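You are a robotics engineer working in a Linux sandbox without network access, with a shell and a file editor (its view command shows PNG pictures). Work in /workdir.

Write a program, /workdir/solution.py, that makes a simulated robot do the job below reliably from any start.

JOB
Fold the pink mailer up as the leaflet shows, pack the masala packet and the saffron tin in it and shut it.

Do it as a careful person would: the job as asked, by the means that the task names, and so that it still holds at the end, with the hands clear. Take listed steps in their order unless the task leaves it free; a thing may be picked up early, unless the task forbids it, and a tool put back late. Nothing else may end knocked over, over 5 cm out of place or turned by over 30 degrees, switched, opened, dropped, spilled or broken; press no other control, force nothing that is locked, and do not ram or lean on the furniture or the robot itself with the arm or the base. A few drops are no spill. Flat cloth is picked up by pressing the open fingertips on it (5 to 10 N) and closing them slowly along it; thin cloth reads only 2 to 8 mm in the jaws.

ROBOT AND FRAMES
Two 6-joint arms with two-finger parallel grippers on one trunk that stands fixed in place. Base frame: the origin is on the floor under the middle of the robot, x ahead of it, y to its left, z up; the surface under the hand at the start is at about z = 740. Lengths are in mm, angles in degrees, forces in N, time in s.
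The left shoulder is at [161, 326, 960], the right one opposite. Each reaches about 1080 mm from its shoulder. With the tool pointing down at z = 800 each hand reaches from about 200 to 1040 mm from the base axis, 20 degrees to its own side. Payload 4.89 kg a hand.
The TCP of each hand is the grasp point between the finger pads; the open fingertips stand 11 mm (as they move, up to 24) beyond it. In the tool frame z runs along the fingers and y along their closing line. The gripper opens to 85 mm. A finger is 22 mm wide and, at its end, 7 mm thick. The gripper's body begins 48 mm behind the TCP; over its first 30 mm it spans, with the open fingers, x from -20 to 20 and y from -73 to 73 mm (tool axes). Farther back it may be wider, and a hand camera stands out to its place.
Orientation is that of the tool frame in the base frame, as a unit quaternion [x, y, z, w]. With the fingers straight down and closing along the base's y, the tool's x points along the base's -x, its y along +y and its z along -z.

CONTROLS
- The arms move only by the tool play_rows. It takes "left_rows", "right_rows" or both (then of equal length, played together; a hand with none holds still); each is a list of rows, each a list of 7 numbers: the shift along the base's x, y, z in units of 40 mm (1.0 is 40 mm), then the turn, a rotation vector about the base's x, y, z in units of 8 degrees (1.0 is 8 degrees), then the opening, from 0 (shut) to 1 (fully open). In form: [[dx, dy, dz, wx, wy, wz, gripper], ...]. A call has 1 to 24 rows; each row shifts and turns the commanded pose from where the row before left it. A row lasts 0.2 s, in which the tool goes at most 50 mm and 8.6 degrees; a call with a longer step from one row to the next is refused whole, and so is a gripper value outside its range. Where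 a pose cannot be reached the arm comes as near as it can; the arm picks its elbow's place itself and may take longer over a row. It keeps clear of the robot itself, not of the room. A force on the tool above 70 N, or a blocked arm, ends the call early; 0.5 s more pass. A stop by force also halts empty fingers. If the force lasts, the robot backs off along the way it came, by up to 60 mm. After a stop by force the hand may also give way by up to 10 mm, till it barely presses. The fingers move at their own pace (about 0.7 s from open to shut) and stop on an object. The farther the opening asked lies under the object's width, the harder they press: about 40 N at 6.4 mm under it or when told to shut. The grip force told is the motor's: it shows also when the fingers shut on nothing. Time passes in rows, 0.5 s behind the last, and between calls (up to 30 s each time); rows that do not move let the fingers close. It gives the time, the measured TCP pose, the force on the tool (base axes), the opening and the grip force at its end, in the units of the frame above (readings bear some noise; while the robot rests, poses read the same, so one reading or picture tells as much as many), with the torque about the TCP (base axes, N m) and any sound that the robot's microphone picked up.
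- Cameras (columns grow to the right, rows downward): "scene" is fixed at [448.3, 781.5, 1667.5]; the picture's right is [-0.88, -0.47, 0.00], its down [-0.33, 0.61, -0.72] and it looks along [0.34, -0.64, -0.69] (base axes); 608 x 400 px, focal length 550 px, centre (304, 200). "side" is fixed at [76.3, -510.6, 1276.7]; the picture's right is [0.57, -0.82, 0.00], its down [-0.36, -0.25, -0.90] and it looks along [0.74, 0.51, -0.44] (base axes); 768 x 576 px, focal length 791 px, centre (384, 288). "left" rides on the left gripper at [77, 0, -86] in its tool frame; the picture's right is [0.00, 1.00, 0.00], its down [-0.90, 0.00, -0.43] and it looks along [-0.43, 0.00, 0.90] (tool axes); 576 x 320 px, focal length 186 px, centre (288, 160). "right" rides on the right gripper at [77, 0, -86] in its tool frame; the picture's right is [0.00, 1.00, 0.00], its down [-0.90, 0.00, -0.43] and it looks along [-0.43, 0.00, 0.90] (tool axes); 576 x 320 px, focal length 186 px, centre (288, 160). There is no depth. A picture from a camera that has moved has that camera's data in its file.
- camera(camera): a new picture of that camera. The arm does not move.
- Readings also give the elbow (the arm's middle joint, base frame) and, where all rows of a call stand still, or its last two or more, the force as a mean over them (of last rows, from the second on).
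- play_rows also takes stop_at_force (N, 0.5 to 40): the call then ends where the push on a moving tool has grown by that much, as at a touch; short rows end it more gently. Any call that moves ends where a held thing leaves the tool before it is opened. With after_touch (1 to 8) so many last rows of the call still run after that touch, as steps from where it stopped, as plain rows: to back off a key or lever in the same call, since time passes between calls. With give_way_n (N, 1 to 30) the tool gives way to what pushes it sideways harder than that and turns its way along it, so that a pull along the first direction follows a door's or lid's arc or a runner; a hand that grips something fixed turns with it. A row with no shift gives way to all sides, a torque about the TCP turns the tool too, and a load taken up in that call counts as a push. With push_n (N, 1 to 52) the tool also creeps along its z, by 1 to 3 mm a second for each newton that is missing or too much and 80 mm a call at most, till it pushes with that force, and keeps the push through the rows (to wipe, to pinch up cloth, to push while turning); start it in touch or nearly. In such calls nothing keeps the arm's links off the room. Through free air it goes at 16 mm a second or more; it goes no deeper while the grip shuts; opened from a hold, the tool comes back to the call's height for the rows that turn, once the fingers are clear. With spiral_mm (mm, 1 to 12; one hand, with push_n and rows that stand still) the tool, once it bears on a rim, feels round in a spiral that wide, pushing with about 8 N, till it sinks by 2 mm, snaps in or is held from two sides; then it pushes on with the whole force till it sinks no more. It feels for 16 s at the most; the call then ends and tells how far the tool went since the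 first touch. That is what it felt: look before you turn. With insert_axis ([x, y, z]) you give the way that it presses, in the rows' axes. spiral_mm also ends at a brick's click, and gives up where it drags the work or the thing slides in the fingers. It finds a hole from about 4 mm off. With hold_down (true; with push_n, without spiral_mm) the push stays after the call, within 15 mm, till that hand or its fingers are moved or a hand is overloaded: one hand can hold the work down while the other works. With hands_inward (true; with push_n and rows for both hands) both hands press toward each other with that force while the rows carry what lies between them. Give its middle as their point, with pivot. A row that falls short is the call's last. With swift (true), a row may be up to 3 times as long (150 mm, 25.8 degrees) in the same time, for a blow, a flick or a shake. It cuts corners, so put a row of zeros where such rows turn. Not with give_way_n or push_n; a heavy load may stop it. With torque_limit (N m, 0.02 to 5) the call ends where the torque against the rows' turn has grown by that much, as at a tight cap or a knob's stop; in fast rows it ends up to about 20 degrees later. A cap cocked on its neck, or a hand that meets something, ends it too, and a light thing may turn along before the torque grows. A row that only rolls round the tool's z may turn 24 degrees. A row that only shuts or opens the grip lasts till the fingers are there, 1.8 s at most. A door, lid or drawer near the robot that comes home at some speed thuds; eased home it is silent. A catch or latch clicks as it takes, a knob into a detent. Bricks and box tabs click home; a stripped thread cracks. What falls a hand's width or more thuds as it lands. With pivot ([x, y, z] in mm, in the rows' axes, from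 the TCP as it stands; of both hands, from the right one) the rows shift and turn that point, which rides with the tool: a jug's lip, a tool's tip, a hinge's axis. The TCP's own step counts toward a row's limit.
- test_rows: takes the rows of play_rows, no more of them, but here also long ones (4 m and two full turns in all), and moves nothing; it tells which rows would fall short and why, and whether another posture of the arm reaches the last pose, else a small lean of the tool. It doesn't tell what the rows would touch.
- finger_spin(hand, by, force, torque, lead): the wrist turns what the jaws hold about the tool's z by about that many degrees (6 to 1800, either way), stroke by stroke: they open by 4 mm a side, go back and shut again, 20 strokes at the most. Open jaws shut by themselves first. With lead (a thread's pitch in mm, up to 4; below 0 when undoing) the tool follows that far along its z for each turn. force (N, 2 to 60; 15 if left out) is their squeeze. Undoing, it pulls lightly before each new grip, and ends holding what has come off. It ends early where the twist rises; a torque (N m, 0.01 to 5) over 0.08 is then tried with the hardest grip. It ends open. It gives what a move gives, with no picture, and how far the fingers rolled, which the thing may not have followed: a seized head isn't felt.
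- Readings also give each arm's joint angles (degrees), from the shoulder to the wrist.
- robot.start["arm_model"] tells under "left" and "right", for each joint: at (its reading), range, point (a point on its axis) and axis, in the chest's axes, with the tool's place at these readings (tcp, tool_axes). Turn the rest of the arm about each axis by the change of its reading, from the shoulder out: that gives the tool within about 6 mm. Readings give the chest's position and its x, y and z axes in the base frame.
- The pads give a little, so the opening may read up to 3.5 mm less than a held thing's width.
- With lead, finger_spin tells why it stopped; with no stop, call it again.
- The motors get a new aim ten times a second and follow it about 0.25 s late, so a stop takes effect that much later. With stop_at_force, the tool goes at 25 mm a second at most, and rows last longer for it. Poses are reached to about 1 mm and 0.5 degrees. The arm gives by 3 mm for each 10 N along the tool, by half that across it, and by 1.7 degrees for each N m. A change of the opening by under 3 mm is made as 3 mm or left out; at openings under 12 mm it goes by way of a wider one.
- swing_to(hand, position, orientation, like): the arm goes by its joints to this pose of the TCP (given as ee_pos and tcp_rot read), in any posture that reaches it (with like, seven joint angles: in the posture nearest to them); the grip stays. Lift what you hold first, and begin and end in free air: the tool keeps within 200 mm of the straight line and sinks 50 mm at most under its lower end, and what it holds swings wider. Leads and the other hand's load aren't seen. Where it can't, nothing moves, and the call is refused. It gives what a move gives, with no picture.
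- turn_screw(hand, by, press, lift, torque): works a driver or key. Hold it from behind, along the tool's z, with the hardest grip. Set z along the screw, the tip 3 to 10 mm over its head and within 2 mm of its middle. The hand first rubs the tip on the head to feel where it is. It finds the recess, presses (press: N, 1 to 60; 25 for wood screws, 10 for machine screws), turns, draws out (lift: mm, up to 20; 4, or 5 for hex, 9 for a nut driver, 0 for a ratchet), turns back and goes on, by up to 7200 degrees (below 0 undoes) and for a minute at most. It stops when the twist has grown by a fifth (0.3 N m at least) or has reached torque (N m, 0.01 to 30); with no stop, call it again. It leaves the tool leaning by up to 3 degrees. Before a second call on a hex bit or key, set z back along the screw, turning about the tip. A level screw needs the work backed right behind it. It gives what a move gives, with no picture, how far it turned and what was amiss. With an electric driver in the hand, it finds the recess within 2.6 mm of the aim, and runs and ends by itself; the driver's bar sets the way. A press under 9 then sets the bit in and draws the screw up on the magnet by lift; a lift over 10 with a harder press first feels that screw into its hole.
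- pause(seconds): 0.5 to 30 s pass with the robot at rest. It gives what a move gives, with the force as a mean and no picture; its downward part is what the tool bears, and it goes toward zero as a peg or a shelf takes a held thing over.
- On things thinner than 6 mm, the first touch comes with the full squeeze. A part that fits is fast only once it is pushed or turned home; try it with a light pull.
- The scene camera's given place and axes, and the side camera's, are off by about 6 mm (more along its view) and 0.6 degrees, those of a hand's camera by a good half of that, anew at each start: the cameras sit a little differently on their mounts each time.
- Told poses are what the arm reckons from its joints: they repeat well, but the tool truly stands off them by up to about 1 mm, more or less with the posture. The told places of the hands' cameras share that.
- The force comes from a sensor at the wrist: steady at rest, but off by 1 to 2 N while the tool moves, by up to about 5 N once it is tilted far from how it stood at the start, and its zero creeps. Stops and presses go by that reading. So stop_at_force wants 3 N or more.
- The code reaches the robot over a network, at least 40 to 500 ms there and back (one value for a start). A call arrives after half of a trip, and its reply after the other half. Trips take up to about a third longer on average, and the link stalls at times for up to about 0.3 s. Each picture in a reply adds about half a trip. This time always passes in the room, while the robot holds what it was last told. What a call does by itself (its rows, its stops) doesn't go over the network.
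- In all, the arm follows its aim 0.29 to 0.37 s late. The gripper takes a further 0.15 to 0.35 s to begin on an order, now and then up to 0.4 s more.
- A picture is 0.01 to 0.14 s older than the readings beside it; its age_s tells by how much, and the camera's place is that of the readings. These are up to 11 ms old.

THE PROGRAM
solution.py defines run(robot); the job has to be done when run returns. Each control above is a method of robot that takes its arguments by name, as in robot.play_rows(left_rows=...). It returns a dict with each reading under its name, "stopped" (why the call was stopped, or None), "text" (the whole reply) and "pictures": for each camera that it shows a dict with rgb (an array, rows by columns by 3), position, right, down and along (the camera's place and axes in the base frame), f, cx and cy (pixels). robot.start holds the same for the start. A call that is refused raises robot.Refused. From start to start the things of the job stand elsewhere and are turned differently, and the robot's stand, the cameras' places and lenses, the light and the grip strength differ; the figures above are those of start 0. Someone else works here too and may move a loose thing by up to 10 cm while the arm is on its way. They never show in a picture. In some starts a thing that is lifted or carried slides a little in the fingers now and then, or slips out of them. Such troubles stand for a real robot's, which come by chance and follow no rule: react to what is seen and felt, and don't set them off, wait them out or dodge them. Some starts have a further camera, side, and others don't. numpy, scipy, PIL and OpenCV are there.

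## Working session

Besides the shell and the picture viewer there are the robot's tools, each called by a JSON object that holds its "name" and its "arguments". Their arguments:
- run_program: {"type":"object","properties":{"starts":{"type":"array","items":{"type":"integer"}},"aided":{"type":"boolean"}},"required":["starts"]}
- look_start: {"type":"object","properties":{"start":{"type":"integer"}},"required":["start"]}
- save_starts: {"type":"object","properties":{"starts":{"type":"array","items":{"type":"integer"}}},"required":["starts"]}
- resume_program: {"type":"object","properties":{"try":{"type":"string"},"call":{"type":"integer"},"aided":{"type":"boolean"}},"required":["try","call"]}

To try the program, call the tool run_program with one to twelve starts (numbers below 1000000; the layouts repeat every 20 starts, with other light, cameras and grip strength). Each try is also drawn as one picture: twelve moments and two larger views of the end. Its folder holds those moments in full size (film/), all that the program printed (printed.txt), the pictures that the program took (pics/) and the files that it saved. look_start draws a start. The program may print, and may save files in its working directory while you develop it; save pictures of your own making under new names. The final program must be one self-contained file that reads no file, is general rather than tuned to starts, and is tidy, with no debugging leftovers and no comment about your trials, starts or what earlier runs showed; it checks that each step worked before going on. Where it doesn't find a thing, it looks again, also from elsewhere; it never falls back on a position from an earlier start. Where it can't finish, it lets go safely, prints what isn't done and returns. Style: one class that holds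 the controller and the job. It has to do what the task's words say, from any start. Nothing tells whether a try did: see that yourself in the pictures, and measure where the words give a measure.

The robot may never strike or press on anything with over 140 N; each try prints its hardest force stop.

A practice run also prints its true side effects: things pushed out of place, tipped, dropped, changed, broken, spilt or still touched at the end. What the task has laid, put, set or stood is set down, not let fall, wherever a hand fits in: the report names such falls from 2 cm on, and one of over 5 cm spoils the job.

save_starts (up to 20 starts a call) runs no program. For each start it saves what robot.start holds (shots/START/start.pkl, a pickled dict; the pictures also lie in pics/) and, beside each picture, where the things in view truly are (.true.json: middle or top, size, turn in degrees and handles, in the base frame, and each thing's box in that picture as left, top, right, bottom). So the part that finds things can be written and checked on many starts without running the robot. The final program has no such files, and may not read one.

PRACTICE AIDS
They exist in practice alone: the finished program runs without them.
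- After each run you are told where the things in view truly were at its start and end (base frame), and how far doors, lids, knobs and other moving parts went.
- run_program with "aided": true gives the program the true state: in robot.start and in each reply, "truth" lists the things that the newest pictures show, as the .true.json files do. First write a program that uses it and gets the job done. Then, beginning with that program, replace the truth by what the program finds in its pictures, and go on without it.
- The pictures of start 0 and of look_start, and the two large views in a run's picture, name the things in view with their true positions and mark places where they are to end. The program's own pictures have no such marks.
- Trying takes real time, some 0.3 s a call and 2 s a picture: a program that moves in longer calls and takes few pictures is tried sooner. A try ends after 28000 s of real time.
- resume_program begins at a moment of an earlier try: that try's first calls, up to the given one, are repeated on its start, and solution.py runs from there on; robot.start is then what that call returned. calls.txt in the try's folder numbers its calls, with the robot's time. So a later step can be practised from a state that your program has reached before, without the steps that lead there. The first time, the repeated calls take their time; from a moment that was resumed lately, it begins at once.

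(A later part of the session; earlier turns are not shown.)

{"name": "run_program", "arguments": {"starts": [24,25,31,22], "aided": true}}

```text
start 24: the program ran to its end; ended at 371 s after 185 calls; force stops 0; side effects: none; picture: runs/030_start24/film.png
truly, at the start (base frame, mm): pink mailer middle [734.0, -31.0, 741.0], turned -73.0 degrees; masala packet middle [805.0, 284.0, 749.0], turned 86.0 degrees; pink mailer inside top [738.0, -30.0, 743.0], turned -73.0 degrees; saffron tin middle [905.0, -335.0, 749.0], turned -39.0 degrees; pink mailer left inner wall middle [679.0, 153.0, 741.0], turned to 0.0 degrees (shut 90.0, open 0.0); pink mailer left wall top middle [689.0, 119.0, 741.0], turned to 0.0 degrees (shut 90.0, open 0.0); pink mailer left outer wall middle [699.0, 85.0, 741.0], turned to -0.0 degrees (shut 90.0, open 0.0); pink mailer left back ear middle [784.0, 97.0, 741.0], turned to 0.0 degrees (shut 90.0, open 0.0); pink mailer left front ear middle [621.0, 48.0, 741.0], turned to -0.0 degrees (shut 90.0, open 0.0); pink mailer right front ear middle [684.0, -160.0, 741.0], turned to -0.0 degrees (shut 90.0, open 0.0); pink mailer right inner wall middle [789.0, -215.0, 741.0], turned to 0.0 degrees (shut 90.0, open 0.0); pink mailer right wall top middle [779.0, -181.0, 741.0], turned to 0.0 degrees (shut 90.0, open 0.0); pink mailer left lid wing middle [869.0, 115.0, 741.0], turned to 0.0 degrees (shut 90.0, open 0.0); pink mailer right outer wall middle [769.0, -147.0, 741.0], turned to -0.0 degrees (shut 90.0, open 0.0); pink mailer front wall middle [651.0, -56.0, 741.0], turned to 0.0 degrees (shut 90.0, open 0.0); pink mailer back wall middle [817.0, -6.0, 741.0], turned to -0.0 degrees (shut 90.0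, open 0.0)
truly, at the end (base frame, mm): pink mailer middle [694.0, 0.0, 741.0], turned -89.0 degrees; masala packet middle [805.0, 326.0, 749.0], turned 30.0 degrees; pink mailer inside top [698.0, 0.0, 743.0], turned -89.0 degrees; saffron tin middle [905.0, -335.0, 749.0], turned -39.0 degrees; pink mailer right inner wall middle [696.0, -174.0, 801.0], turned to 1.1 degrees (shut 90.0, open 0.0); pink mailer left wall top middle [693.0, 85.0, 807.0], turned to 79.4 degrees (shut 90.0, open 0.0); pink mailer right front ear middle [662.0, -90.0, 774.0], turned to 78.5 degrees (shut 90.0, open 0.0); pink mailer right wall top middle [696.0, -145.0, 780.0], turned to 1.1 degrees (shut 90.0, open 0.0); pink mailer left front ear middle [660.0, 84.0, 774.0], turned to 89.5 degrees (shut 90.0, open 0.0); pink mailer right lid wing middle [765.0, -100.0, 858.0], turned to 0.1 degrees (shut 90.0, open 0.0); pink mailer left lid wing middle [763.0, 102.0, 858.0], turned to 0.1 degrees (shut 90.0, open 0.0); pink mailer left outer wall middle [693.0, 88.0, 774.0], turned to 89.6 degrees (shut 90.0, open 0.0); pink mailer left inner wall middle [693.0, 81.0, 776.0], turned to 99.8 degrees (shut 90.0, open 0.0); pink mailer right outer wall middle [695.0, -116.0, 760.0], turned to 34.1 degrees (shut 90.0, open 0.0); pink mailer front wall middle [638.0, -1.0, 774.0], turned to 85.6 degrees (shut 90.0, open 0.0); pink mailer right back ear middle [730.0, -88.0, 775.0], turned to 82.2 degrees (shut 90.0, open 0.0)
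truly, parts that move: pink mailer left inner wall turns from 90 (shut) to 0 (open) degrees: 0 at the start, 0 to 110.1 on the way, 99.8 at the end; pink mailer left wall top turns from 90 (shut) to 0 (open) degrees: 0 at the start, -0.5 to 92.3 on the way, 79.4 at the end; pink mailer left outer wall turns from 90 (shut) to 0 (open) degrees: -0 at the start, -0.1 to 96.6 on the way, 89.6 at the end; pink mailer left back ear turns from 90 (shut) to 0 (open) degrees: 0 at the start, -0.4 to 153.4 on the way, 89.6 at the end; pink mailer left front ear turns from 90 (shut) to 0 (open) degrees: -0 at the start, -1.5 to 160.6 on the way, 89.5 at the end; pink mailer right front ear turns from 90 (shut) to 0 (open) degrees: -0 at the start, -1.5 to 152.1 on the way, 78.5 at the end; pink mailer right inner wall turns from 90 (shut) to 0 (open) degrees: 0 at the start, 0 to 6.6 on the way, 1.1 at the end; pink mailer right wall top turns from 90 (shut) to 0 (open) degrees: 0 at the start, -0.6 to 7.8 on the way, 1.1 at the end
roll the side walls in: the left wall is not locked
Stopped at 'roll the side walls in': it did not work. Not done: roll the side walls in, pack the tin, pack the packet, fold the tuck, tuck the lid in, press the lid shut.

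start 25: the program ran to its end; ended at 330 s after 203 calls; force stops 0; side effects: none; picture: runs/030_start25/film.png
truly, at the start (base frame, mm): pink mailer middle [806.0, 127.0, 741.0], turned 176.0 degrees; masala packet middle [646.0, 343.0, 749.0], turned 122.0 degrees; pink mailer inside top [806.0, 123.0, 743.0], turned 176.0 degrees; saffron tin middle [632.0, -144.0, 749.0], turned 7.0 degrees; pink mailer right front ear middle [704.0, 220.0, 741.0], turned to -0.0 degrees (shut 90.0, open 0.0); pink mailer right inner wall middle [614.0, 141.0, 741.0], turned to 0.0 degrees (shut 90.0, open 0.0); pink mailer right wall top middle [650.0, 139.0, 741.0], turned to 0.0 degrees (shut 90.0, open 0.0); pink mailer tuck flap middle [787.0, -125.0, 741.0], turned to -0.0 degrees (shut 90.0, open 0.0); pink mailer right lid wing middle [692.0, -37.0, 741.0], turned to 0.0 degrees (shut 90.0, open 0.0); pink mailer right outer wall middle [685.0, 136.0, 741.0], turned to -0.0 degrees (shut 90.0, open 0.0); pink mailer lid middle [793.0, -44.0, 741.0], turned to -0.0 degrees (shut 90.0, open 0.0); pink mailer right back ear middle [691.0, 50.0, 741.0], turned to 0.0 degrees (shut 90.0, open 0.0); pink mailer front wall middle [813.0, 213.0, 741.0], turned to 0.0 degrees (shut 90.0, open 0.0); pink mailer back wall middle [800.0, 40.0, 741.0], turned to -0.0 degrees (shut 90.0, open 0.0); pink mailer left lid wing middle [894.0, -52.0, 741.0], turned to 0.0 degrees (shut 90.0, open 0.0)
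truly, at the end (base frame, mm): pink mailer middle [643.0, 82.0, 741.0], turned -89.0 degrees; masala packet middle [661.0, 382.0, 749.0], turned 150.0 degrees; pink mailer inside top [647.0, 83.0, 743.0], turned -89.0 degrees; saffron tin middle [663.0, -326.0, 749.0], turned 7.0 degrees; pink mailer left inner wall middle [640.0, 187.0, 814.0], turned to 47.0 degrees (shut 90.0, open 0.0); pink mailer left front ear middle [596.0, 171.0, 779.0], turned to 78.3 degrees (shut 90.0, open 0.0); pink mailer left wall top middle [639.0, 214.0, 793.0], turned to 51.5 degrees (shut 90.0, open 0.0); pink mailer right inner wall middle [647.0, -82.0, 812.0], turned to 1.0 degrees (shut 90.0, open 0.0); pink mailer front wall middle [576.0, 81.0, 771.0], turned to 66.7 degrees (shut 90.0, open 0.0); pink mailer left outer wall middle [640.0, 193.0, 765.0], turned to 47.2 degrees (shut 90.0, open 0.0); pink mailer right wall top middle [646.0, -57.0, 788.0], turned to 0.9 degrees (shut 90.0, open 0.0); pink mailer left back ear middle [689.0, 173.0, 780.0], turned to 80.5 degrees (shut 90.0, open 0.0); pink mailer right front ear middle [600.0, -8.0, 779.0], turned to 80.6 degrees (shut 90.0, open 0.0); pink mailer left lid wing middle [751.0, 186.0, 844.0], turned to -0.7 degrees (shut 90.0, open 0.0); pink mailer right outer wall middle [646.0, -30.0, 763.0], turned to 42.3 degrees (shut 90.0, open 0.0); pink mailer lid middle [754.0, 85.0, 844.0], turned to -1.0 degrees (shut 90.0, open 0.0)
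truly, parts that move: pink mailer right front ear turns from 90 (shut) to 0 (open) degrees: -0 at the start, -0 to 159.3 on the way, 80.6 at the end; pink mailer right inner wall turns from 90 (shut) to 0 (open) degrees: 0 at the start, 0 to 6.5 on the way, 1 at the end; pink mailer right wall top turns from 90 (shut) to 0 (open) degrees: 0 at the start, -0.4 to 7.5 on the way, 0.9 at the end; pink mailer tuck flap turns from 90 (shut) to 0 (open) degrees: -0 at the start, -0.1 to 2.4 on the way, 1.2 at the end; pink mailer right lid wing turns from 90 (shut) to 0 (open) degrees: 0 at the start, -0.1 to 0.3 on the way, 0.1 at the end; pink mailer right outer wall turns from 90 (shut) to 0 (open) degrees: -0 at the start, -0.1 to 95.1 on the way, 42.3 at the end; pink mailer lid turns from 90 (shut) to 0 (open) degrees: -0 at the start, -1 to 8.6 on the way, -1 at the end; pink mailer right back ear turns from 90 (shut) to 0 (open) degrees: 0 at the start, -0.6 to 151.1 on the way, 77.1 at the end
roll the side walls in: the left hand does not hold the rolled wall
Stopped at 'roll the side walls in': it did not work. Not done: roll the side walls in, pack the tin, pack the packet, fold the tuck, tuck the lid in, press the lid shut.

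start 31: the program ran to its end; ended at 367 s after 231 calls; force stops 0; side effects: none; picture: runs/030_start31/film.png
truly, at the start (base frame, mm): pink mailer middle [819.0, -128.0, 741.0], turned 32.0 degrees; masala packet middle [998.0, 270.0, 749.0], turned 46.0 degrees; pink mailer inside top [817.0, -125.0, 743.0], turned 32.0 degrees; saffron tin middle [915.0, -359.0, 749.0], turned -171.0 degrees; pink mailer tuck flap middle [685.0, 86.0, 741.0], turned to -0.0 degrees (shut 90.0, open 0.0); pink mailer left inner wall middle [656.0, -230.0, 741.0], turned to -0.0 degrees (shut 90.0, open 0.0); pink mailer lid middle [728.0, 17.0, 741.0], turned to -0.0 degrees (shut 90.0, open 0.0); pink mailer left wall top middle [686.0, -211.0, 741.0], turned to -0.0 degrees (shut 90.0, open 0.0); pink mailer right lid wing middle [813.0, 71.0, 741.0], turned to 0.0 degrees (shut 90.0, open 0.0); pink mailer left lid wing middle [642.0, -36.0, 741.0], turned to 0.0 degrees (shut 90.0, open 0.0); pink mailer left outer wall middle [716.0, -192.0, 741.0], turned to -0.0 degrees (shut 90.0, open 0.0); pink mailer left front ear middle [772.0, -258.0, 741.0], turned to -0.0 degrees (shut 90.0, open 0.0); pink mailer back wall middle [773.0, -55.0, 741.0], turned to -0.0 degrees (shut 90.0, open 0.0); pink mailer left back ear middle [681.0, -114.0, 741.0], turned to 0.0 degrees (shut 90.0, open 0.0); pink mailer right back ear middle [866.0, 2.0, 741.0], turned to 0.0 degrees (shut 90.0, open 0.0)
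truly, at the end (base frame, mm): pink mailer middle [745.0, 3.0, 741.0], turned -89.0 degrees; masala packet middle [879.0, 325.0, 749.0], turned 30.0 degrees; pink mailer inside top [749.0, 3.0, 743.0], turned -89.0 degrees; saffron tin middle [882.0, -394.0, 749.0], turned -170.0 degrees; pink mailer right inner wall middle [748.0, -163.0, 811.0], turned to 1.2 degrees (shut 90.0, open 0.0); pink mailer left wall top middle [744.0, 88.0, 807.0], turned to 74.4 degrees (shut 90.0, open 0.0); pink mailer left front ear middle [709.0, 87.0, 776.0], turned to 89.5 degrees (shut 90.0, open 0.0); pink mailer right wall top middle [747.0, -137.0, 786.0], turned to 1.2 degrees (shut 90.0, open 0.0); pink mailer right front ear middle [712.0, -87.0, 776.0], turned to 80.7 degrees (shut 90.0, open 0.0); pink mailer left lid wing middle [811.0, 105.0, 858.0], turned to -0.4 degrees (shut 90.0, open 0.0); pink mailer right lid wing middle [815.0, -97.0, 858.0], turned to 0.3 degrees (shut 90.0, open 0.0); pink mailer left outer wall middle [744.0, 91.0, 774.0], turned to 89.7 degrees (shut 90.0, open 0.0); pink mailer left inner wall middle [744.0, 84.0, 776.0], turned to 104.8 degrees (shut 90.0, open 0.0); pink mailer right outer wall middle [747.0, -110.0, 763.0], turned to 40.9 degrees (shut 90.0, open 0.0); pink mailer front wall middle [687.0, 2.0, 773.0], turned to 82.1 degrees (shut 90.0, open 0.0); pink mailer left back ear middle [777.0, 88.0, 775.0], turned to 89.5 degrees (shut 90.0, open 0.0)
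truly, parts that move: pink mailer tuck flap turns from 90 (shut) to 0 (open) degrees: -0 at the start, -0 to 2.5 on the way, 1.1 at the end; pink mailer left inner wall turns from 90 (shut) to 0 (open) degrees: -0 at the start, -0 to 110.5 on the way, 104.8 at the end; pink mailer lid turns from 90 (shut) to 0 (open) degrees: -0 at the start, -2.9 to 8.5 on the way, -1.2 at the end; pink mailer left wall top turns from 90 (shut) to 0 (open) degrees: -0 at the start, -0.4 to 81.3 on the way, 74.4 at the end; pink mailer right lid wing turns from 90 (shut) to 0 (open) degrees: 0 at the start, 0 to 0.4 on the way, 0.3 at the end; pink mailer left lid wing turns from 90 (shut) to 0 (open) degrees: 0 at the start, -0.4 to 0.3 on the way, -0.4 at the end; pink mailer left outer wall turns from 90 (shut) to 0 (open) degrees: -0 at the start, -0.1 to 95.1 on the way, 89.7 at the end; pink mailer left front ear turns from 90 (shut) to 0 (open) degrees: -0 at the start, -0 to 153.1 on the way, 89.5 at the end
roll the side walls in: the left wall is not locked
Stopped at 'roll the side walls in': it did not work. Not done: roll the side walls in, pack the tin, pack the packet, fold the tuck, tuck the lid in, press the lid shut.

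start 22: the program ran to its end; ended at 494 s after 280 calls; force stops 0; side effects: gift mailer flap is still touched; picture: runs/030_start22/film.png
truly, at the start (base frame, mm): pink mailer middle [786.0, -184.0, 741.0], turned -12.0 degrees; masala packet middle [796.0, 249.0, 749.0], turned 111.0 degrees; pink mailer inside top [787.0, -180.0, 743.0], turned -12.0 degrees; saffron tin middle [815.0, -430.0, 749.0], turned -132.0 degrees; pink mailer left lid wing middle [723.0, 5.0, 741.0], turned to 0.0 degrees (shut 90.0, open 0.0); pink mailer left front ear middle [662.0, -245.0, 741.0], turned to -0.0 degrees (shut 90.0, open 0.0); pink mailer left back ear middle [697.0, -78.0, 741.0], turned to 0.0 degrees (shut 90.0, open 0.0); pink mailer left inner wall middle [598.0, -144.0, 741.0], turned to 0.0 degrees (shut 90.0, open 0.0); pink mailer left wall top middle [633.0, -151.0, 741.0], turned to -0.0 degrees (shut 90.0, open 0.0); pink mailer left outer wall middle [668.0, -159.0, 741.0], turned to -0.0 degrees (shut 90.0, open 0.0); pink mailer tuck flap middle [838.0, 64.0, 741.0], turned to -0.0 degrees (shut 90.0, open 0.0); pink mailer lid middle [822.0, -16.0, 741.0], turned to -0.0 degrees (shut 90.0, open 0.0); pink mailer front wall middle [769.0, -268.0, 741.0], turned to 0.0 degrees (shut 90.0, open 0.0); pink mailer back wall middle [804.0, -99.0, 741.0], turned to -0.0 degrees (shut 90.0, open 0.0)
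truly, at the end (base frame, mm): pink mailer middle [758.0, -227.0, 837.0], turned 60.0 degrees; masala packet middle [738.0, -268.0, 803.0], turned -34.0 degrees; pink mailer inside top [754.0, -226.0, 838.0], turned 60.0 degrees; saffron tin middle [758.0, -240.0, 841.0], turned 123.0 degrees; pink mailer tuck flap middle [622.0, -313.0, 966.0], turned to 8.9 degrees (shut 90.0, open 0.0); pink mailer right lid wing middle [693.0, -207.0, 987.0], turned to 0.2 degrees (shut 90.0, open 0.0); pink mailer lid middle [658.0, -265.0, 912.0], turned to -3.8 degrees (shut 90.0, open 0.0); pink mailer right wall top middle [758.0, -216.0, 943.0], turned to 89.8 degrees (shut 90.0, open 0.0); pink mailer left lid wing middle [624.0, -324.0, 837.0], turned to 0.0 degrees (shut 90.0, open 0.0); pink mailer right inner wall middle [771.0, -200.0, 919.0], turned to 89.6 degrees (shut 90.0, open 0.0); pink mailer right outer wall middle [773.0, -195.0, 924.0], turned to 89.6 degrees (shut 90.0, open 0.0); pink mailer back wall middle [699.0, -216.0, 856.0], turned to 90.2 degrees (shut 90.0, open 0.0); pink mailer left wall top middle [700.0, -315.0, 817.0], turned to 87.1 degrees (shut 90.0, open 0.0); pink mailer front wall middle [789.0, -276.0, 861.0], turned to 89.5 degrees (shut 90.0, open 0.0); pink mailer left inner wall middle [715.0, -294.0, 798.0], turned to 93.1 degrees (shut 90.0, open 0.0); pink mailer left outer wall middle [713.0, -298.0, 793.0], turned to 89.6 degrees (shut 90.0, open 0.0)
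truly, parts that move: pink mailer left lid wing turns from 90 (shut) to 0 (open) degrees: 0 at the start, 0 to 0.2 on the way, 0 at the end; pink mailer left front ear turns from 90 (shut) to 0 (open) degrees: -0 at the start, -0.6 to 157.2 on the way, 89.5 at the end; pink mailer left back ear turns from 90 (shut) to 0 (open) degrees: 0 at the start, -0.4 to 152.2 on the way, 89.5 at the end; pink mailer left inner wall turns from 90 (shut) to 0 (open) degrees: 0 at the start, -0.1 to 109.7 on the way, 93.1 at the end; pink mailer left wall top turns from 90 (shut) to 0 (open) degrees: -0 at the start, -0.4 to 95 on the way, 87.1 at the end; pink mailer left outer wall turns from 90 (shut) to 0 (open) degrees: -0 at the start, -0 to 95.3 on the way, 89.6 at the end; pink mailer tuck flap turns from 90 (shut) to 0 (open) degrees: -0 at the start, -0 to 98.9 on the way, 8.9 at the end; pink mailer lid turns from 90 (shut) to 0 (open) degrees: -0 at the start, -3.8 to 8.4 on the way, -3.8 at the end
fold the tuck: stopped in row 21 (right hand): the arm was blocked (forearm on something outside); the commanded pose is now the measured one
Stopped at 'fold the tuck': the mailer is not to be seen. Not done: fold the tuck, tuck the lid in, press the lid shut.
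```

```bash
cd /workdir && for s in 24 31 25; do echo "--- $s"; sed -n '/== 11/,$p' runs/030_start$s/log.txt | cut -c1-200; done
```

```text
--- 24
== 11 roll the side walls in call 148 t=292 real 230
  149 t=299 square_walls L(-87,-4,152) F(-0,1,-0) w85.2 R(85,9,129) F(0,0,-1) w31.9 ~ Lfrea=84 Lbaea=82 Lwa=45 Rfrea=78 Rbaea=82 Rwa=45
  150 t=300 square_walls L(-88,-4,78) F(0,-0,-0) w85.2 R(85,9,104) F(-1,1,0) w31.9 ~ Lfrea=84 Lbaea=82 Lwa=45 Rfrea=78 Rbaea=82 Rwa=45
  151 t=302 square_walls L(-88,-3,63) F(0,-0,7) w87.6 ~ Lfrea=85 Lbaea=83 Lwa=45 Rfrea=78 Rbaea=82 Rwa=45
  152 t=304 square_walls L(-88,-3,57) F(-0,-1,6) w66.5 ~ Lfrea=84 Lbaea=83 Lwa=45 Rfrea=79 Rbaea=82 Rwa=42
  153 t=306 square_walls L(-88,-3,52) F(1,0,7) w48.0 ~ Lfrea=85 Lbaea=83 Lwa=42 Rfrea=84 Rbaea=82 Rwa=40
  154 t=308 square_walls L(-88,-3,47) F(-0,-0,7) w25.9 ~ Lfrea=85 Lbaea=83 Lwa=39 Rfrea=85 Rbaea=82 Rwa=40
  155 t=310 square_walls L(-88,-3,50) F(-0,-0,7) w36.7 ~ Lfrea=86 Lbaea=83 Lwa=39 Rfrea=80 Rbaea=82 Rwa=40
  156 t=312 square_walls L(-88,-3,50) F(0,-0,7) w36.7 R(86,9,21) F(0,1,0) w31.9 ~ Lfrea=85 Lbaea=83 Lwa=39 Rfrea=78 Rbaea=82 Rwa=32
  157 t=314 square_walls L(-88,-3,50) F(-0,0,7) w36.7 R(84,9,21) F(-3,1,-0) w3.1 ~ FR=85 Lfrea=85 Lbaea=83 Lwa=39 Rfrea=88 Rbaea=88 Rwa=33
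  158 t=316 square_walls L(-88,-4,157) F(-0,-0,-1) w34.1 ~ FR=85 BA=83 Rfrea=89 Rbaea=89 Rwa=33
  159 t=318 square_walls R(85,56,20) F(0,-3,10) w2.9 ~ FR=85 BA=83 Lfrea=82 Rfrea=90 Rbaea=90 Rwa=33
  160 t=321 look L(-160,-75,212) F(1,-1,0) w0.0 R(85,56,20) F(1,-2,11) w2.9 ~ FR=86 BA=83 Lfrea=82 Lbaea=80 Rfrea=90 Rbaea=90 Rwa=33
#163 (1.2s) look14 in 69.2 y -1.9 yaw -88.7 err(0.7,-0.9,0.3) FR=109/86 BA=83/83 Lfrea=83/82 Lbaea=82/80 Lwa=38 Rfrea=79/90 Rbaea=83/90 Rwa=33/33
  164 t=327 roll_wall L(-211,-6,43) F(-0,-1,1) w49.7 R(84,10,20) F(0,-2,9) w2.9 ~ FR=86 BA=84 Lwa=39 Rfrea=90 Rbaea=90 Rwa=33
  165 t=329 roll_wall L(-117,-6,103) F(0,-1,0) w49.7 R(84,10,20) F(1,-2,10) w2.9 ~ FR=86 BA=84 Lfrea=89 Lwa=88 Lri=3 Lli=3 Rfrea=90 Rbaea=90 Rwa=33
  166 t=333 roll_wall L(-74,9,40) F(1,-1,2) w49.9 R(84,10,20) F(1,-1,8) w2.9 ~ FR=86 Lfrea=90 Lbaea=90 Lwa=90 Lri=92 Lli=43 Rfrea=90 Rbaea=90 Rwa=33
  167 t=335 roll_wall L(-76,18,32) F(2,-1,1) w34.3 R(84,10,19) F(1,-1,9) w2.9 ~ BA=84 Lfrea=90 Lbaea=90 Lwa=90 Lri=92 Lli=58 Rfrea=89 Rbaea=90 Rwa=33
  168 t=338 roll_wall L(-82,18,32) F(4,-0,0) w19.7 R(83,10,19) F(-1,-0,8) w2.9 ~ BA=84 Lfrea=89 Lbaea=89 Lwa=89 Lri=86 Lli=80 Rfrea=89 Rbaea=89 Rwa=33
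  169 t=339 roll_wall L(-85,18,33) F(-4,-1,5) w9.6 R(84,10,19) F(1,0,7) w2.9 ~ FR=86 Lfrea=90 Lbaea=90 Lwa=90 Lri=70 Lli=110 Rfrea=89 Rbaea=90 Rwa=33
  170 t=342 roll_wall L(-85,19,33) F(0,-1,-0) w14.4 R(84,10,19) F(1,-0,8) w3.1 ~ FR=86 Lfrea=90 Lbaea=90 Lwa=90 Lri=70 Lli=109 Rfrea=90 Rbaea=90 Rwa=33
  171 t=344 roll_wall L(-83,17,14) F(1,-4,20) w14.9 R(84,10,19) F(1,1,7) w2.9 ~ FR=86 BA=85 Lfrea=89 Lbaea=89 Lwa=90 Lri=71 Lli=103 Rfrea=89 Rbaea=90 Rwa=33
  172 t=346 roll_wall L(-85,17,14) F(-7,-5,21) w9.6 R(84,10,19) F(1,2,6) w3.1 ~ FR=86 BA=85 Lfrea=90 Lbaea=90 Lwa=90 Lri=71 Lli=109 Rfrea=90 Rbaea=90 Rwa=34
  173 t=349 roll_wall L(-85,17,14) F(2,1,2) w14.4 R(84,10,19) F(1,0,6) w2.9 ~ FR=86 BA=85 Lfrea=90 Lbaea=89 Lwa=90 Lri=78 Lli=101 Rfrea=90 Rbaea=90 Rwa=34
  174 t=352 roll_wall L(-85,17,14) F(-1,-1,2) w9.6 R(84,10,19) F(1,1,7) w2.9 ~ FR=86 BA=85 Lfrea=90 Lbaea=90 Lwa=90 Lri=80 Lli=101 Rfrea=90 Rbaea=90 Rwa=34
  175 t=354 roll_wall L(-85,17,14) F(1,0,0) w13.9 R(84,10,19) F(1,0,7) w2.9 ~ FR=86 BA=85 Lfrea=90 Lbaea=90 Lwa=90 Lri=80 Lli=100 Rfrea=90 Rbaea=90 Rwa=34
  176 t=357 roll_wall L(-85,17,14) F(-1,-2,0) w9.6 R(84,10,19) F(1,0,6) w2.9 ~ FR=86 BA=86 Lfrea=90 Lbaea=90 Lwa=90 Lri=80 Lli=101 Rfrea=90 Rbaea=90 Rwa=34
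  177 t=359 roll_wall L(-85,17,14) F(0,-0,1) w13.9 R(84,10,18) F(1,1,6) w2.9 ~ FR=86 BA=86 Lfrea=90 Lbaea=90 Lwa=90 Lri=80 Lli=100 Rfrea=90 Rbaea=90 Rwa=34
  178 t=360 roll_wall L(-83,4,30) F(0,-1,-0) w13.9 R(84,10,19) F(1,1,6) w2.9 ~ FR=86 BA=86 Lfrea=90 Lbaea=90 Lwa=90 Lri=79 Lli=100 Rfrea=90 Rbaea=90 Rwa=34
!!  Stuck the left wall is not locked
  179 t=363 back_off L(-83,4,30) F(0,-1,-0) w28.1 R(84,10,18) F(0,0,-0) w16.8 ~ FR=86 BA=82 Lfrea=90 Lbaea=90 Lwa=90 Lri=79 Lli=100 Rfrea=82 Rbaea=82 Rwa=34
  180 t=366 back_off L(-83,3,201) F(1,-1,-1) w28.1 R(84,10,198) F(0,1,-1) w16.8 ~ Lfrea=90 Lwa=90 Lri=79 Lli=100 Rfrea=78 Rbaea=82
  181 t=368 look L(-162,-119,212) F(1,-0,0) w0.0 R(156,-122,210) F(-1,1,-1) w0.0 ~ FR=86 Lfrea=90 Lwa=90 Lri=79 Lli=100 Rfrea=78 Rbaea=82 Rwa=34
#185 (2.2s) look15 in 71.3 y -1.6 yaw -88.8 err(1.8,-1.6,0.2) FR=91/86 BA=82 Lfrea=84/90 Lbaea=81 Lwa=61/90 Lri=3/79 Lli=-0/100 Rfrea=79/78 Rbaea=79/82 Rwa=33/34
--- 31
== 11 roll the side walls in call 193 t=301 real 240
  194 t=305 square_walls L(-91,1,153) F(-0,-0,0) w85.1 R(81,6,130) F(2,-0,1) w31.9 ~ Lfrea=78 Lbaea=77 Lwa=44 Rfrea=81 Rbaea=79 Rwa=47
  195 t=306 square_walls L(-91,1,78) F(0,0,0) w85.1 R(81,6,106) F(2,-0,1) w31.9 ~ FR=59 Lfrea=78 Lbaea=77 Lwa=44 Rfrea=81 Rbaea=79 Rwa=47
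  196 t=308 square_walls L(-91,2,64) F(0,-0,8) w87.6 ~ Lfrea=78 Lbaea=77 Lwa=44 Rfrea=81 Rbaea=79 Rwa=47
  197 t=309 square_walls L(-91,2,57) F(-1,0,6) w64.4 ~ Lfrea=78 Lbaea=77 Lwa=44 Rfrea=81 Rbaea=79 Rwa=47
  198 t=311 square_walls L(-91,2,52) F(-1,-0,7) w46.5 ~ Lfrea=78 Lbaea=77 Lwa=32 Rfrea=81 Rbaea=79 Rwa=43
  199 t=313 square_walls L(-91,3,48) F(-1,0,9) w22.7 ~ LI=-3 Lfrea=78 Lbaea=78 Lwa=31 Rfrea=81 Rbaea=81
  200 t=315 square_walls L(-91,2,50) F(-0,-0,7) w36.1 ~ Lfrea=78 Lbaea=78 Lwa=32 Rfrea=81 Rbaea=79 Rwa=41
  201 t=317 square_walls L(-91,2,50) F(-0,-0,7) w36.1 R(81,6,22) F(2,-0,1) w31.9 ~ FR=82 Lfrea=78 Lbaea=78 Lwa=32 Rfrea=81 Rbaea=79 Rwa=41
  202 t=319 square_walls L(-91,2,50) F(-1,-0,7) w36.1 R(82,6,21) F(4,0,1) w3.1 ~ FR=82 Lfrea=77 Lbaea=78 Lwa=32 Rfrea=93 Rbaea=93 Rwa=41
  203 t=320 square_walls L(-91,1,157) F(0,-0,-0) w32.8 ~ FR=82 BA=82 Lbaea=77 Rfrea=90 Rbaea=90 Rwa=41
  204 t=322 square_walls R(81,53,21) F(2,-3,10) w2.8 ~ FR=82 BA=82 Lfrea=78 Rfrea=90 Rbaea=90 Rwa=41
  205 t=325 look L(-164,-70,213) F(1,1,-0) w0.0 R(81,53,21) F(2,-3,10) w2.8 ~ FR=82 BA=82 Lfrea=78 Lbaea=77 Rfrea=90 Rbaea=90 Rwa=41
#208 (1.2s) look19 in 70.1 y 4.2 yaw -88.8 err(-0.4,0.2,0.2) FR=82/82 BA=83/82 Lfrea=80/78 Lbaea=76/77 Lwa=31 Rfrea=73/90 Rbaea=78/90 Rwa=41/41
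  209 t=329 roll_wall L(-214,-0,43) F(1,0,-1) w50.4 R(86,6,21) F(2,-3,9) w2.8 ~ FR=82 BA=82 Lwa=36 Rfrea=90 Rbaea=90 Rwa=41
  210 t=331 roll_wall L(-121,-1,104) F(1,1,-1) w50.4 R(86,6,20) F(2,-2,9) w2.8 ~ FR=82 Lfrea=89 Lbaea=89 Lwa=86 Lri=4 Lli=3 Rfrea=90 Rbaea=90 Rwa=41
  211 t=335 roll_wall L(-77,14,41) F(3,-1,2) w50.7 R(86,7,20) F(3,-2,9) w2.8 ~ BA=83 Lfrea=90 Lbaea=90 Lwa=90 Lri=81 Lli=56 Rfrea=90 Rbaea=90 Rwa=41
  212 t=336 roll_wall L(-80,23,32) F(3,-1,1) w33.9 R(86,7,20) F(2,-2,9) w3.1 ~ BA=83 Lfrea=89 Lbaea=89 Lwa=90 Lri=81 Lli=75 Rfrea=90 Rbaea=90 Rwa=41
  213 t=339 roll_wall L(-86,23,33) F(2,-0,1) w15.7 STOP stopped in row 4 (left hand): the held thing left the tool; the commanded pose is now the measured one ~ BA=83 Lfrea=90 Lbaea=90 Lwa=90 Lri=69 L
  214 t=340 roll_wall L(-85,22,30) F(2,-0,0) w15.7 R(88,8,20) F(0,-2,9) w3.1 ~ FR=83 Lfrea=90 Lbaea=90 Lwa=90 Lri=69 Lli=109 Rfrea=88 Rbaea=88 Rwa=41
  215 t=342 roll_wall L(-84,22,28) F(4,0,0) w9.2 R(88,8,20) F(0,-2,9) w3.1 ~ BA=83 Lfrea=90 Lbaea=90 Lwa=90 Lri=70 Lli=110 Rfrea=88 Rbaea=88 Rwa=41
  216 t=343 roll_wall L(-85,22,28) F(2,0,0) w14.0 R(88,8,20) F(0,-2,9) w3.1 ~ BA=83 Lfrea=90 Lbaea=90 Lwa=90 Lri=69 Lli=110 Rfrea=88 Rbaea=88 Rwa=41
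  217 t=345 roll_wall L(-84,22,14) F(-1,-3,23) w14.0 R(89,8,20) F(-0,0,7) w3.1 ~ FR=83 BA=83 Lfrea=90 Lbaea=90 Lwa=90 Lri=70 Lli=108 Rfrea=88 Rbaea=88 Rwa=41
  218 t=347 roll_wall L(-84,22,14) F(2,-1,21) w9.2 R(89,8,20) F(0,-1,8) w3.1 ~ FR=83 BA=83 Lfrea=90 Lbaea=90 Lwa=90 Lri=71 Lli=109 Rfrea=88 Rbaea=88 Rwa=41
  219 t=350 roll_wall L(-84,22,14) F(2,-0,2) w14.0 R(89,8,20) F(0,-2,9) w3.1 ~ FR=83 BA=84 Lfrea=90 Lbaea=90 Lwa=90 Lri=74 Lli=106 Rfrea=88 Rbaea=88 Rwa=41
  220 t=352 roll_wall L(-84,22,14) F(2,0,3) w9.2 R(89,8,20) F(0,-1,8) w3.1 ~ FR=83 BA=84 Lfrea=90 Lbaea=90 Lwa=90 Lri=74 Lli=106 Rfrea=88 Rbaea=88 Rwa=41
  221 t=354 roll_wall L(-84,22,14) F(2,1,2) w14.0 R(89,8,20) F(1,-2,9) w3.1 ~ FR=83 BA=84 Lfrea=90 Lbaea=90 Lwa=90 Lri=74 Lli=105 Rfrea=88 Rbaea=88 Rwa=41
  222 t=356 roll_wall L(-84,22,14) F(3,-1,1) w9.2 R(89,8,20) F(0,-1,8) w3.1 ~ FR=83 BA=84 Lfrea=90 Lbaea=90 Lwa=90 Lri=74 Lli=106 Rfrea=88 Rbaea=88 Rwa=41
  223 t=358 roll_wall L(-84,22,14) F(2,-1,3) w14.0 R(89,8,19) F(1,-1,8) w3.1 ~ FR=83 BA=84 Lfrea=90 Lbaea=90 Lwa=90 Lri=74 Lli=105 Rfrea=88 Rbaea=88 Rwa=41
  224 t=359 roll_wall L(-85,8,28) F(2,-0,-0) w14.0 R(89,8,19) F(1,-3,8) w3.1 ~ FR=83 Lfrea=90 Lbaea=90 Lwa=90 Lri=74 Lli=105 Rfrea=88 Rbaea=88 Rwa=41
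!!  Stuck the left wall is not locked
  225 t=362 back_off L(-85,8,29) F(2,-0,0) w28.3 R(89,8,19) F(2,-1,2) w16.8 ~ FR=82 Lfrea=90 Lbaea=90 Lwa=90 Lri=74 Lli=105 Rfrea=81 Rbaea=81 Rwa=41
  226 t=364 back_off L(-85,7,200) F(2,-0,-0) w28.3 R(90,8,197) F(2,-0,1) w16.8 ~ Lfrea=90 Lwa=90 Lri=74 Lli=105 Rfrea=81 Rbaea=79
  227 t=366 look L(-158,-117,210) F(1,1,0) w0.0 R(161,-123,211) F(2,0,1) w0.0 ~ FR=82 Lfrea=90 Lbaea=90 Lwa=90 Lri=74 Lli=105 Rfrea=81 Rwa=41
#231 (2.5s) look20 in 72.7 y 2.3 yaw -88.8 err(0.2,-0.7,0.2) FR=81/82 BA=84 Lfrea=78/90 Lbaea=78/90 Lwa=59/90 Lri=2/74 Lli=0/105 Rfrea=73/81 Rbaea=78 Rwa=42/41
--- 25
== 11 roll the side walls in call 175 t=282 real 223
  176 t=286 square_walls L(-92,1,153) F(0,-0,0) w85.3 R(85,6,130) F(-2,-0,0) w32.0 ~ Lfrea=78 Lbaea=80 Lwa=46 Rfrea=81 Rbaea=77 Rwa=44
  177 t=287 square_walls L(-92,1,78) F(0,0,-0) w85.3 R(85,7,105) F(-2,-0,-0) w32.0 ~ FR=58 Lfrea=78 Lbaea=80 Lwa=46 Rfrea=81 Rbaea=77 Rwa=44
  178 t=288 square_walls L(-92,1,64) F(-1,-0,9) w87.9 ~ Lfrea=78 Lbaea=81 Lwa=46 Rfrea=81 Rbaea=77 Rwa=44
  179 t=290 square_walls L(-91,1,58) F(-0,0,6) w70.7 ~ Lfrea=79 Lbaea=81 Lwa=46 Rfrea=81 Rbaea=77 Rwa=44
  180 t=292 square_walls L(-92,1,51) F(-0,1,7) w46.3 ~ Lfrea=78 Lbaea=81 Lwa=34 Rfrea=81 Rbaea=79 Rwa=38
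  181 t=294 square_walls L(-92,1,47) F(0,-0,9) w24.4 ~ Lfrea=78 Lbaea=81 Lwa=25 Rfrea=82 Rbaea=82 Rwa=37
  182 t=296 square_walls L(-92,1,49) F(-0,0,6) w35.9 ~ Lfrea=78 Lbaea=81 Lwa=34 Rfrea=81 Rbaea=77 Rwa=36
  183 t=297 square_walls L(-92,1,49) F(-0,-0,6) w35.9 R(85,7,22) F(-3,-2,-1) w32.0 ~ FR=85 Lfrea=78 Lbaea=81 Lwa=34 Rfrea=81 Rbaea=77 Rwa=36
  184 t=300 square_walls L(-92,1,49) F(-1,-0,6) w35.9 R(85,7,21) F(-3,-2,-1) w3.1 ~ FR=85 Lfrea=78 Lbaea=81 Lwa=34 Rfrea=90 Rbaea=90 Rwa=36
  185 t=301 square_walls L(-92,1,157) F(-0,-0,-0) w33.5 ~ FR=85 BA=84 Rfrea=90 Rbaea=90 Rwa=36
  186 t=303 square_walls R(85,46,21) F(-2,-6,11) w2.9 ~ FR=85 BA=84 Lfrea=77 Rfrea=90 Rbaea=90 Rwa=36
  187 t=306 look L(-164,-79,212) F(-1,1,1) w0.0 R(84,46,21) F(-3,-4,10) w2.9 ~ FR=85 BA=84 Lfrea=78 Lbaea=80 Rfrea=90 Rbaea=90 Rwa=36
#190 (1.1s) look17 in 69.8 y -0.9 yaw -89.4 err(-0.7,0.1,-0.4) FR=84/85 BA=84/84 Lfrea=82/78 Lbaea=78/80 Lwa=34 Rfrea=78/90 Rbaea=76/90 Rwa=36/36
  191 t=310 roll_wall L(-215,-1,42) F(-3,1,2) w49.7 R(84,6,21) F(-3,-4,10) w3.1 ~ FR=85 BA=85 Lwa=36 Rfrea=91 Rbaea=91 Rwa=36
  192 t=313 roll_wall L(-121,-1,103) F(-2,2,1) w49.7 R(84,7,21) F(-2,-3,9) w3.1 ~ FR=85 Lfrea=89 Lbaea=89 Lwa=86 Lri=3 Lli=3 Rfrea=91 Rbaea=91 Rwa=36
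  193 t=317 roll_wall L(-77,14,39) F(0,-1,3) w50.4 R(84,7,21) F(-2,-2,10) w3.1 ~ BA=85 Lfrea=90 Lbaea=90 Lwa=90 Lri=95 Lli=42 Rfrea=90 Rbaea=90 Rwa=36
  194 t=318 roll_wall L(-79,22,32) F(0,-1,2) w34.8 R(85,7,21) F(-2,0,8) w3.1 ~ BA=85 Lfrea=90 Lbaea=90 Lwa=90 Lri=94 Lli=59 Rfrea=90 Rbaea=90 Rwa=36
  195 t=320 roll_wall L(-85,22,32) F(5,-1,3) w19.5 R(84,7,20) F(-6,0,8) w3.6 ~ BA=85 Lfrea=89 Lbaea=89 Lwa=89 Lri=86 Lli=79 Rfrea=86 Rbaea=87 Rwa=36
  196 t=322 roll_wall L(-85,22,32) F(3,-1,7) w18.5 R(84,7,20) F(-6,0,8) w3.6 ~ BA=85 Lfrea=89 Lbaea=89 Lwa=89 Lri=83 Lli=85 Rfrea=86 Rbaea=86 Rwa=36
!!  Stuck the left hand does not hold the rolled wall
  197 t=325 back_off L(-85,21,33) F(-0,-0,1) w32.5 R(84,7,20) F(-2,-1,0) w17.9 ~ BA=83 Lfrea=89 Lbaea=89 Lwa=88 Lri=77 Lli=77 Rfrea=81 Rbaea=77 Rwa=36
  198 t=327 back_off L(-87,23,196) F(-1,0,1) w32.5 R(85,6,196) F(-3,-0,-1) w17.9 ~ FR=67 BA=66 Lfrea=79 Lbaea=81 Lwa=55 Lri=52 Lli=48 Rfrea=81
  199 t=329 look L(-164,-117,211) F(-1,1,1) w0.0 R(158,-123,211) F(-3,-0,-0) w0.0 ~ FR=67 Lfrea=78 Lbaea=80 Lwa=47 Lri=52 Lli=47 Rfrea=81 Rwa=42
#203 (2.4s) look18 in 74.0 y 83.0 yaw -88.7 err(-0.5,1.0,0.3) FR=67/67 BA=61 Lfrea=82/78 Lbaea=66/80 Lwa=47/47 Lri=20/52 Lli=19/47 Rfrea=77/81 Rbaea=74 Rwa=41/42
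```

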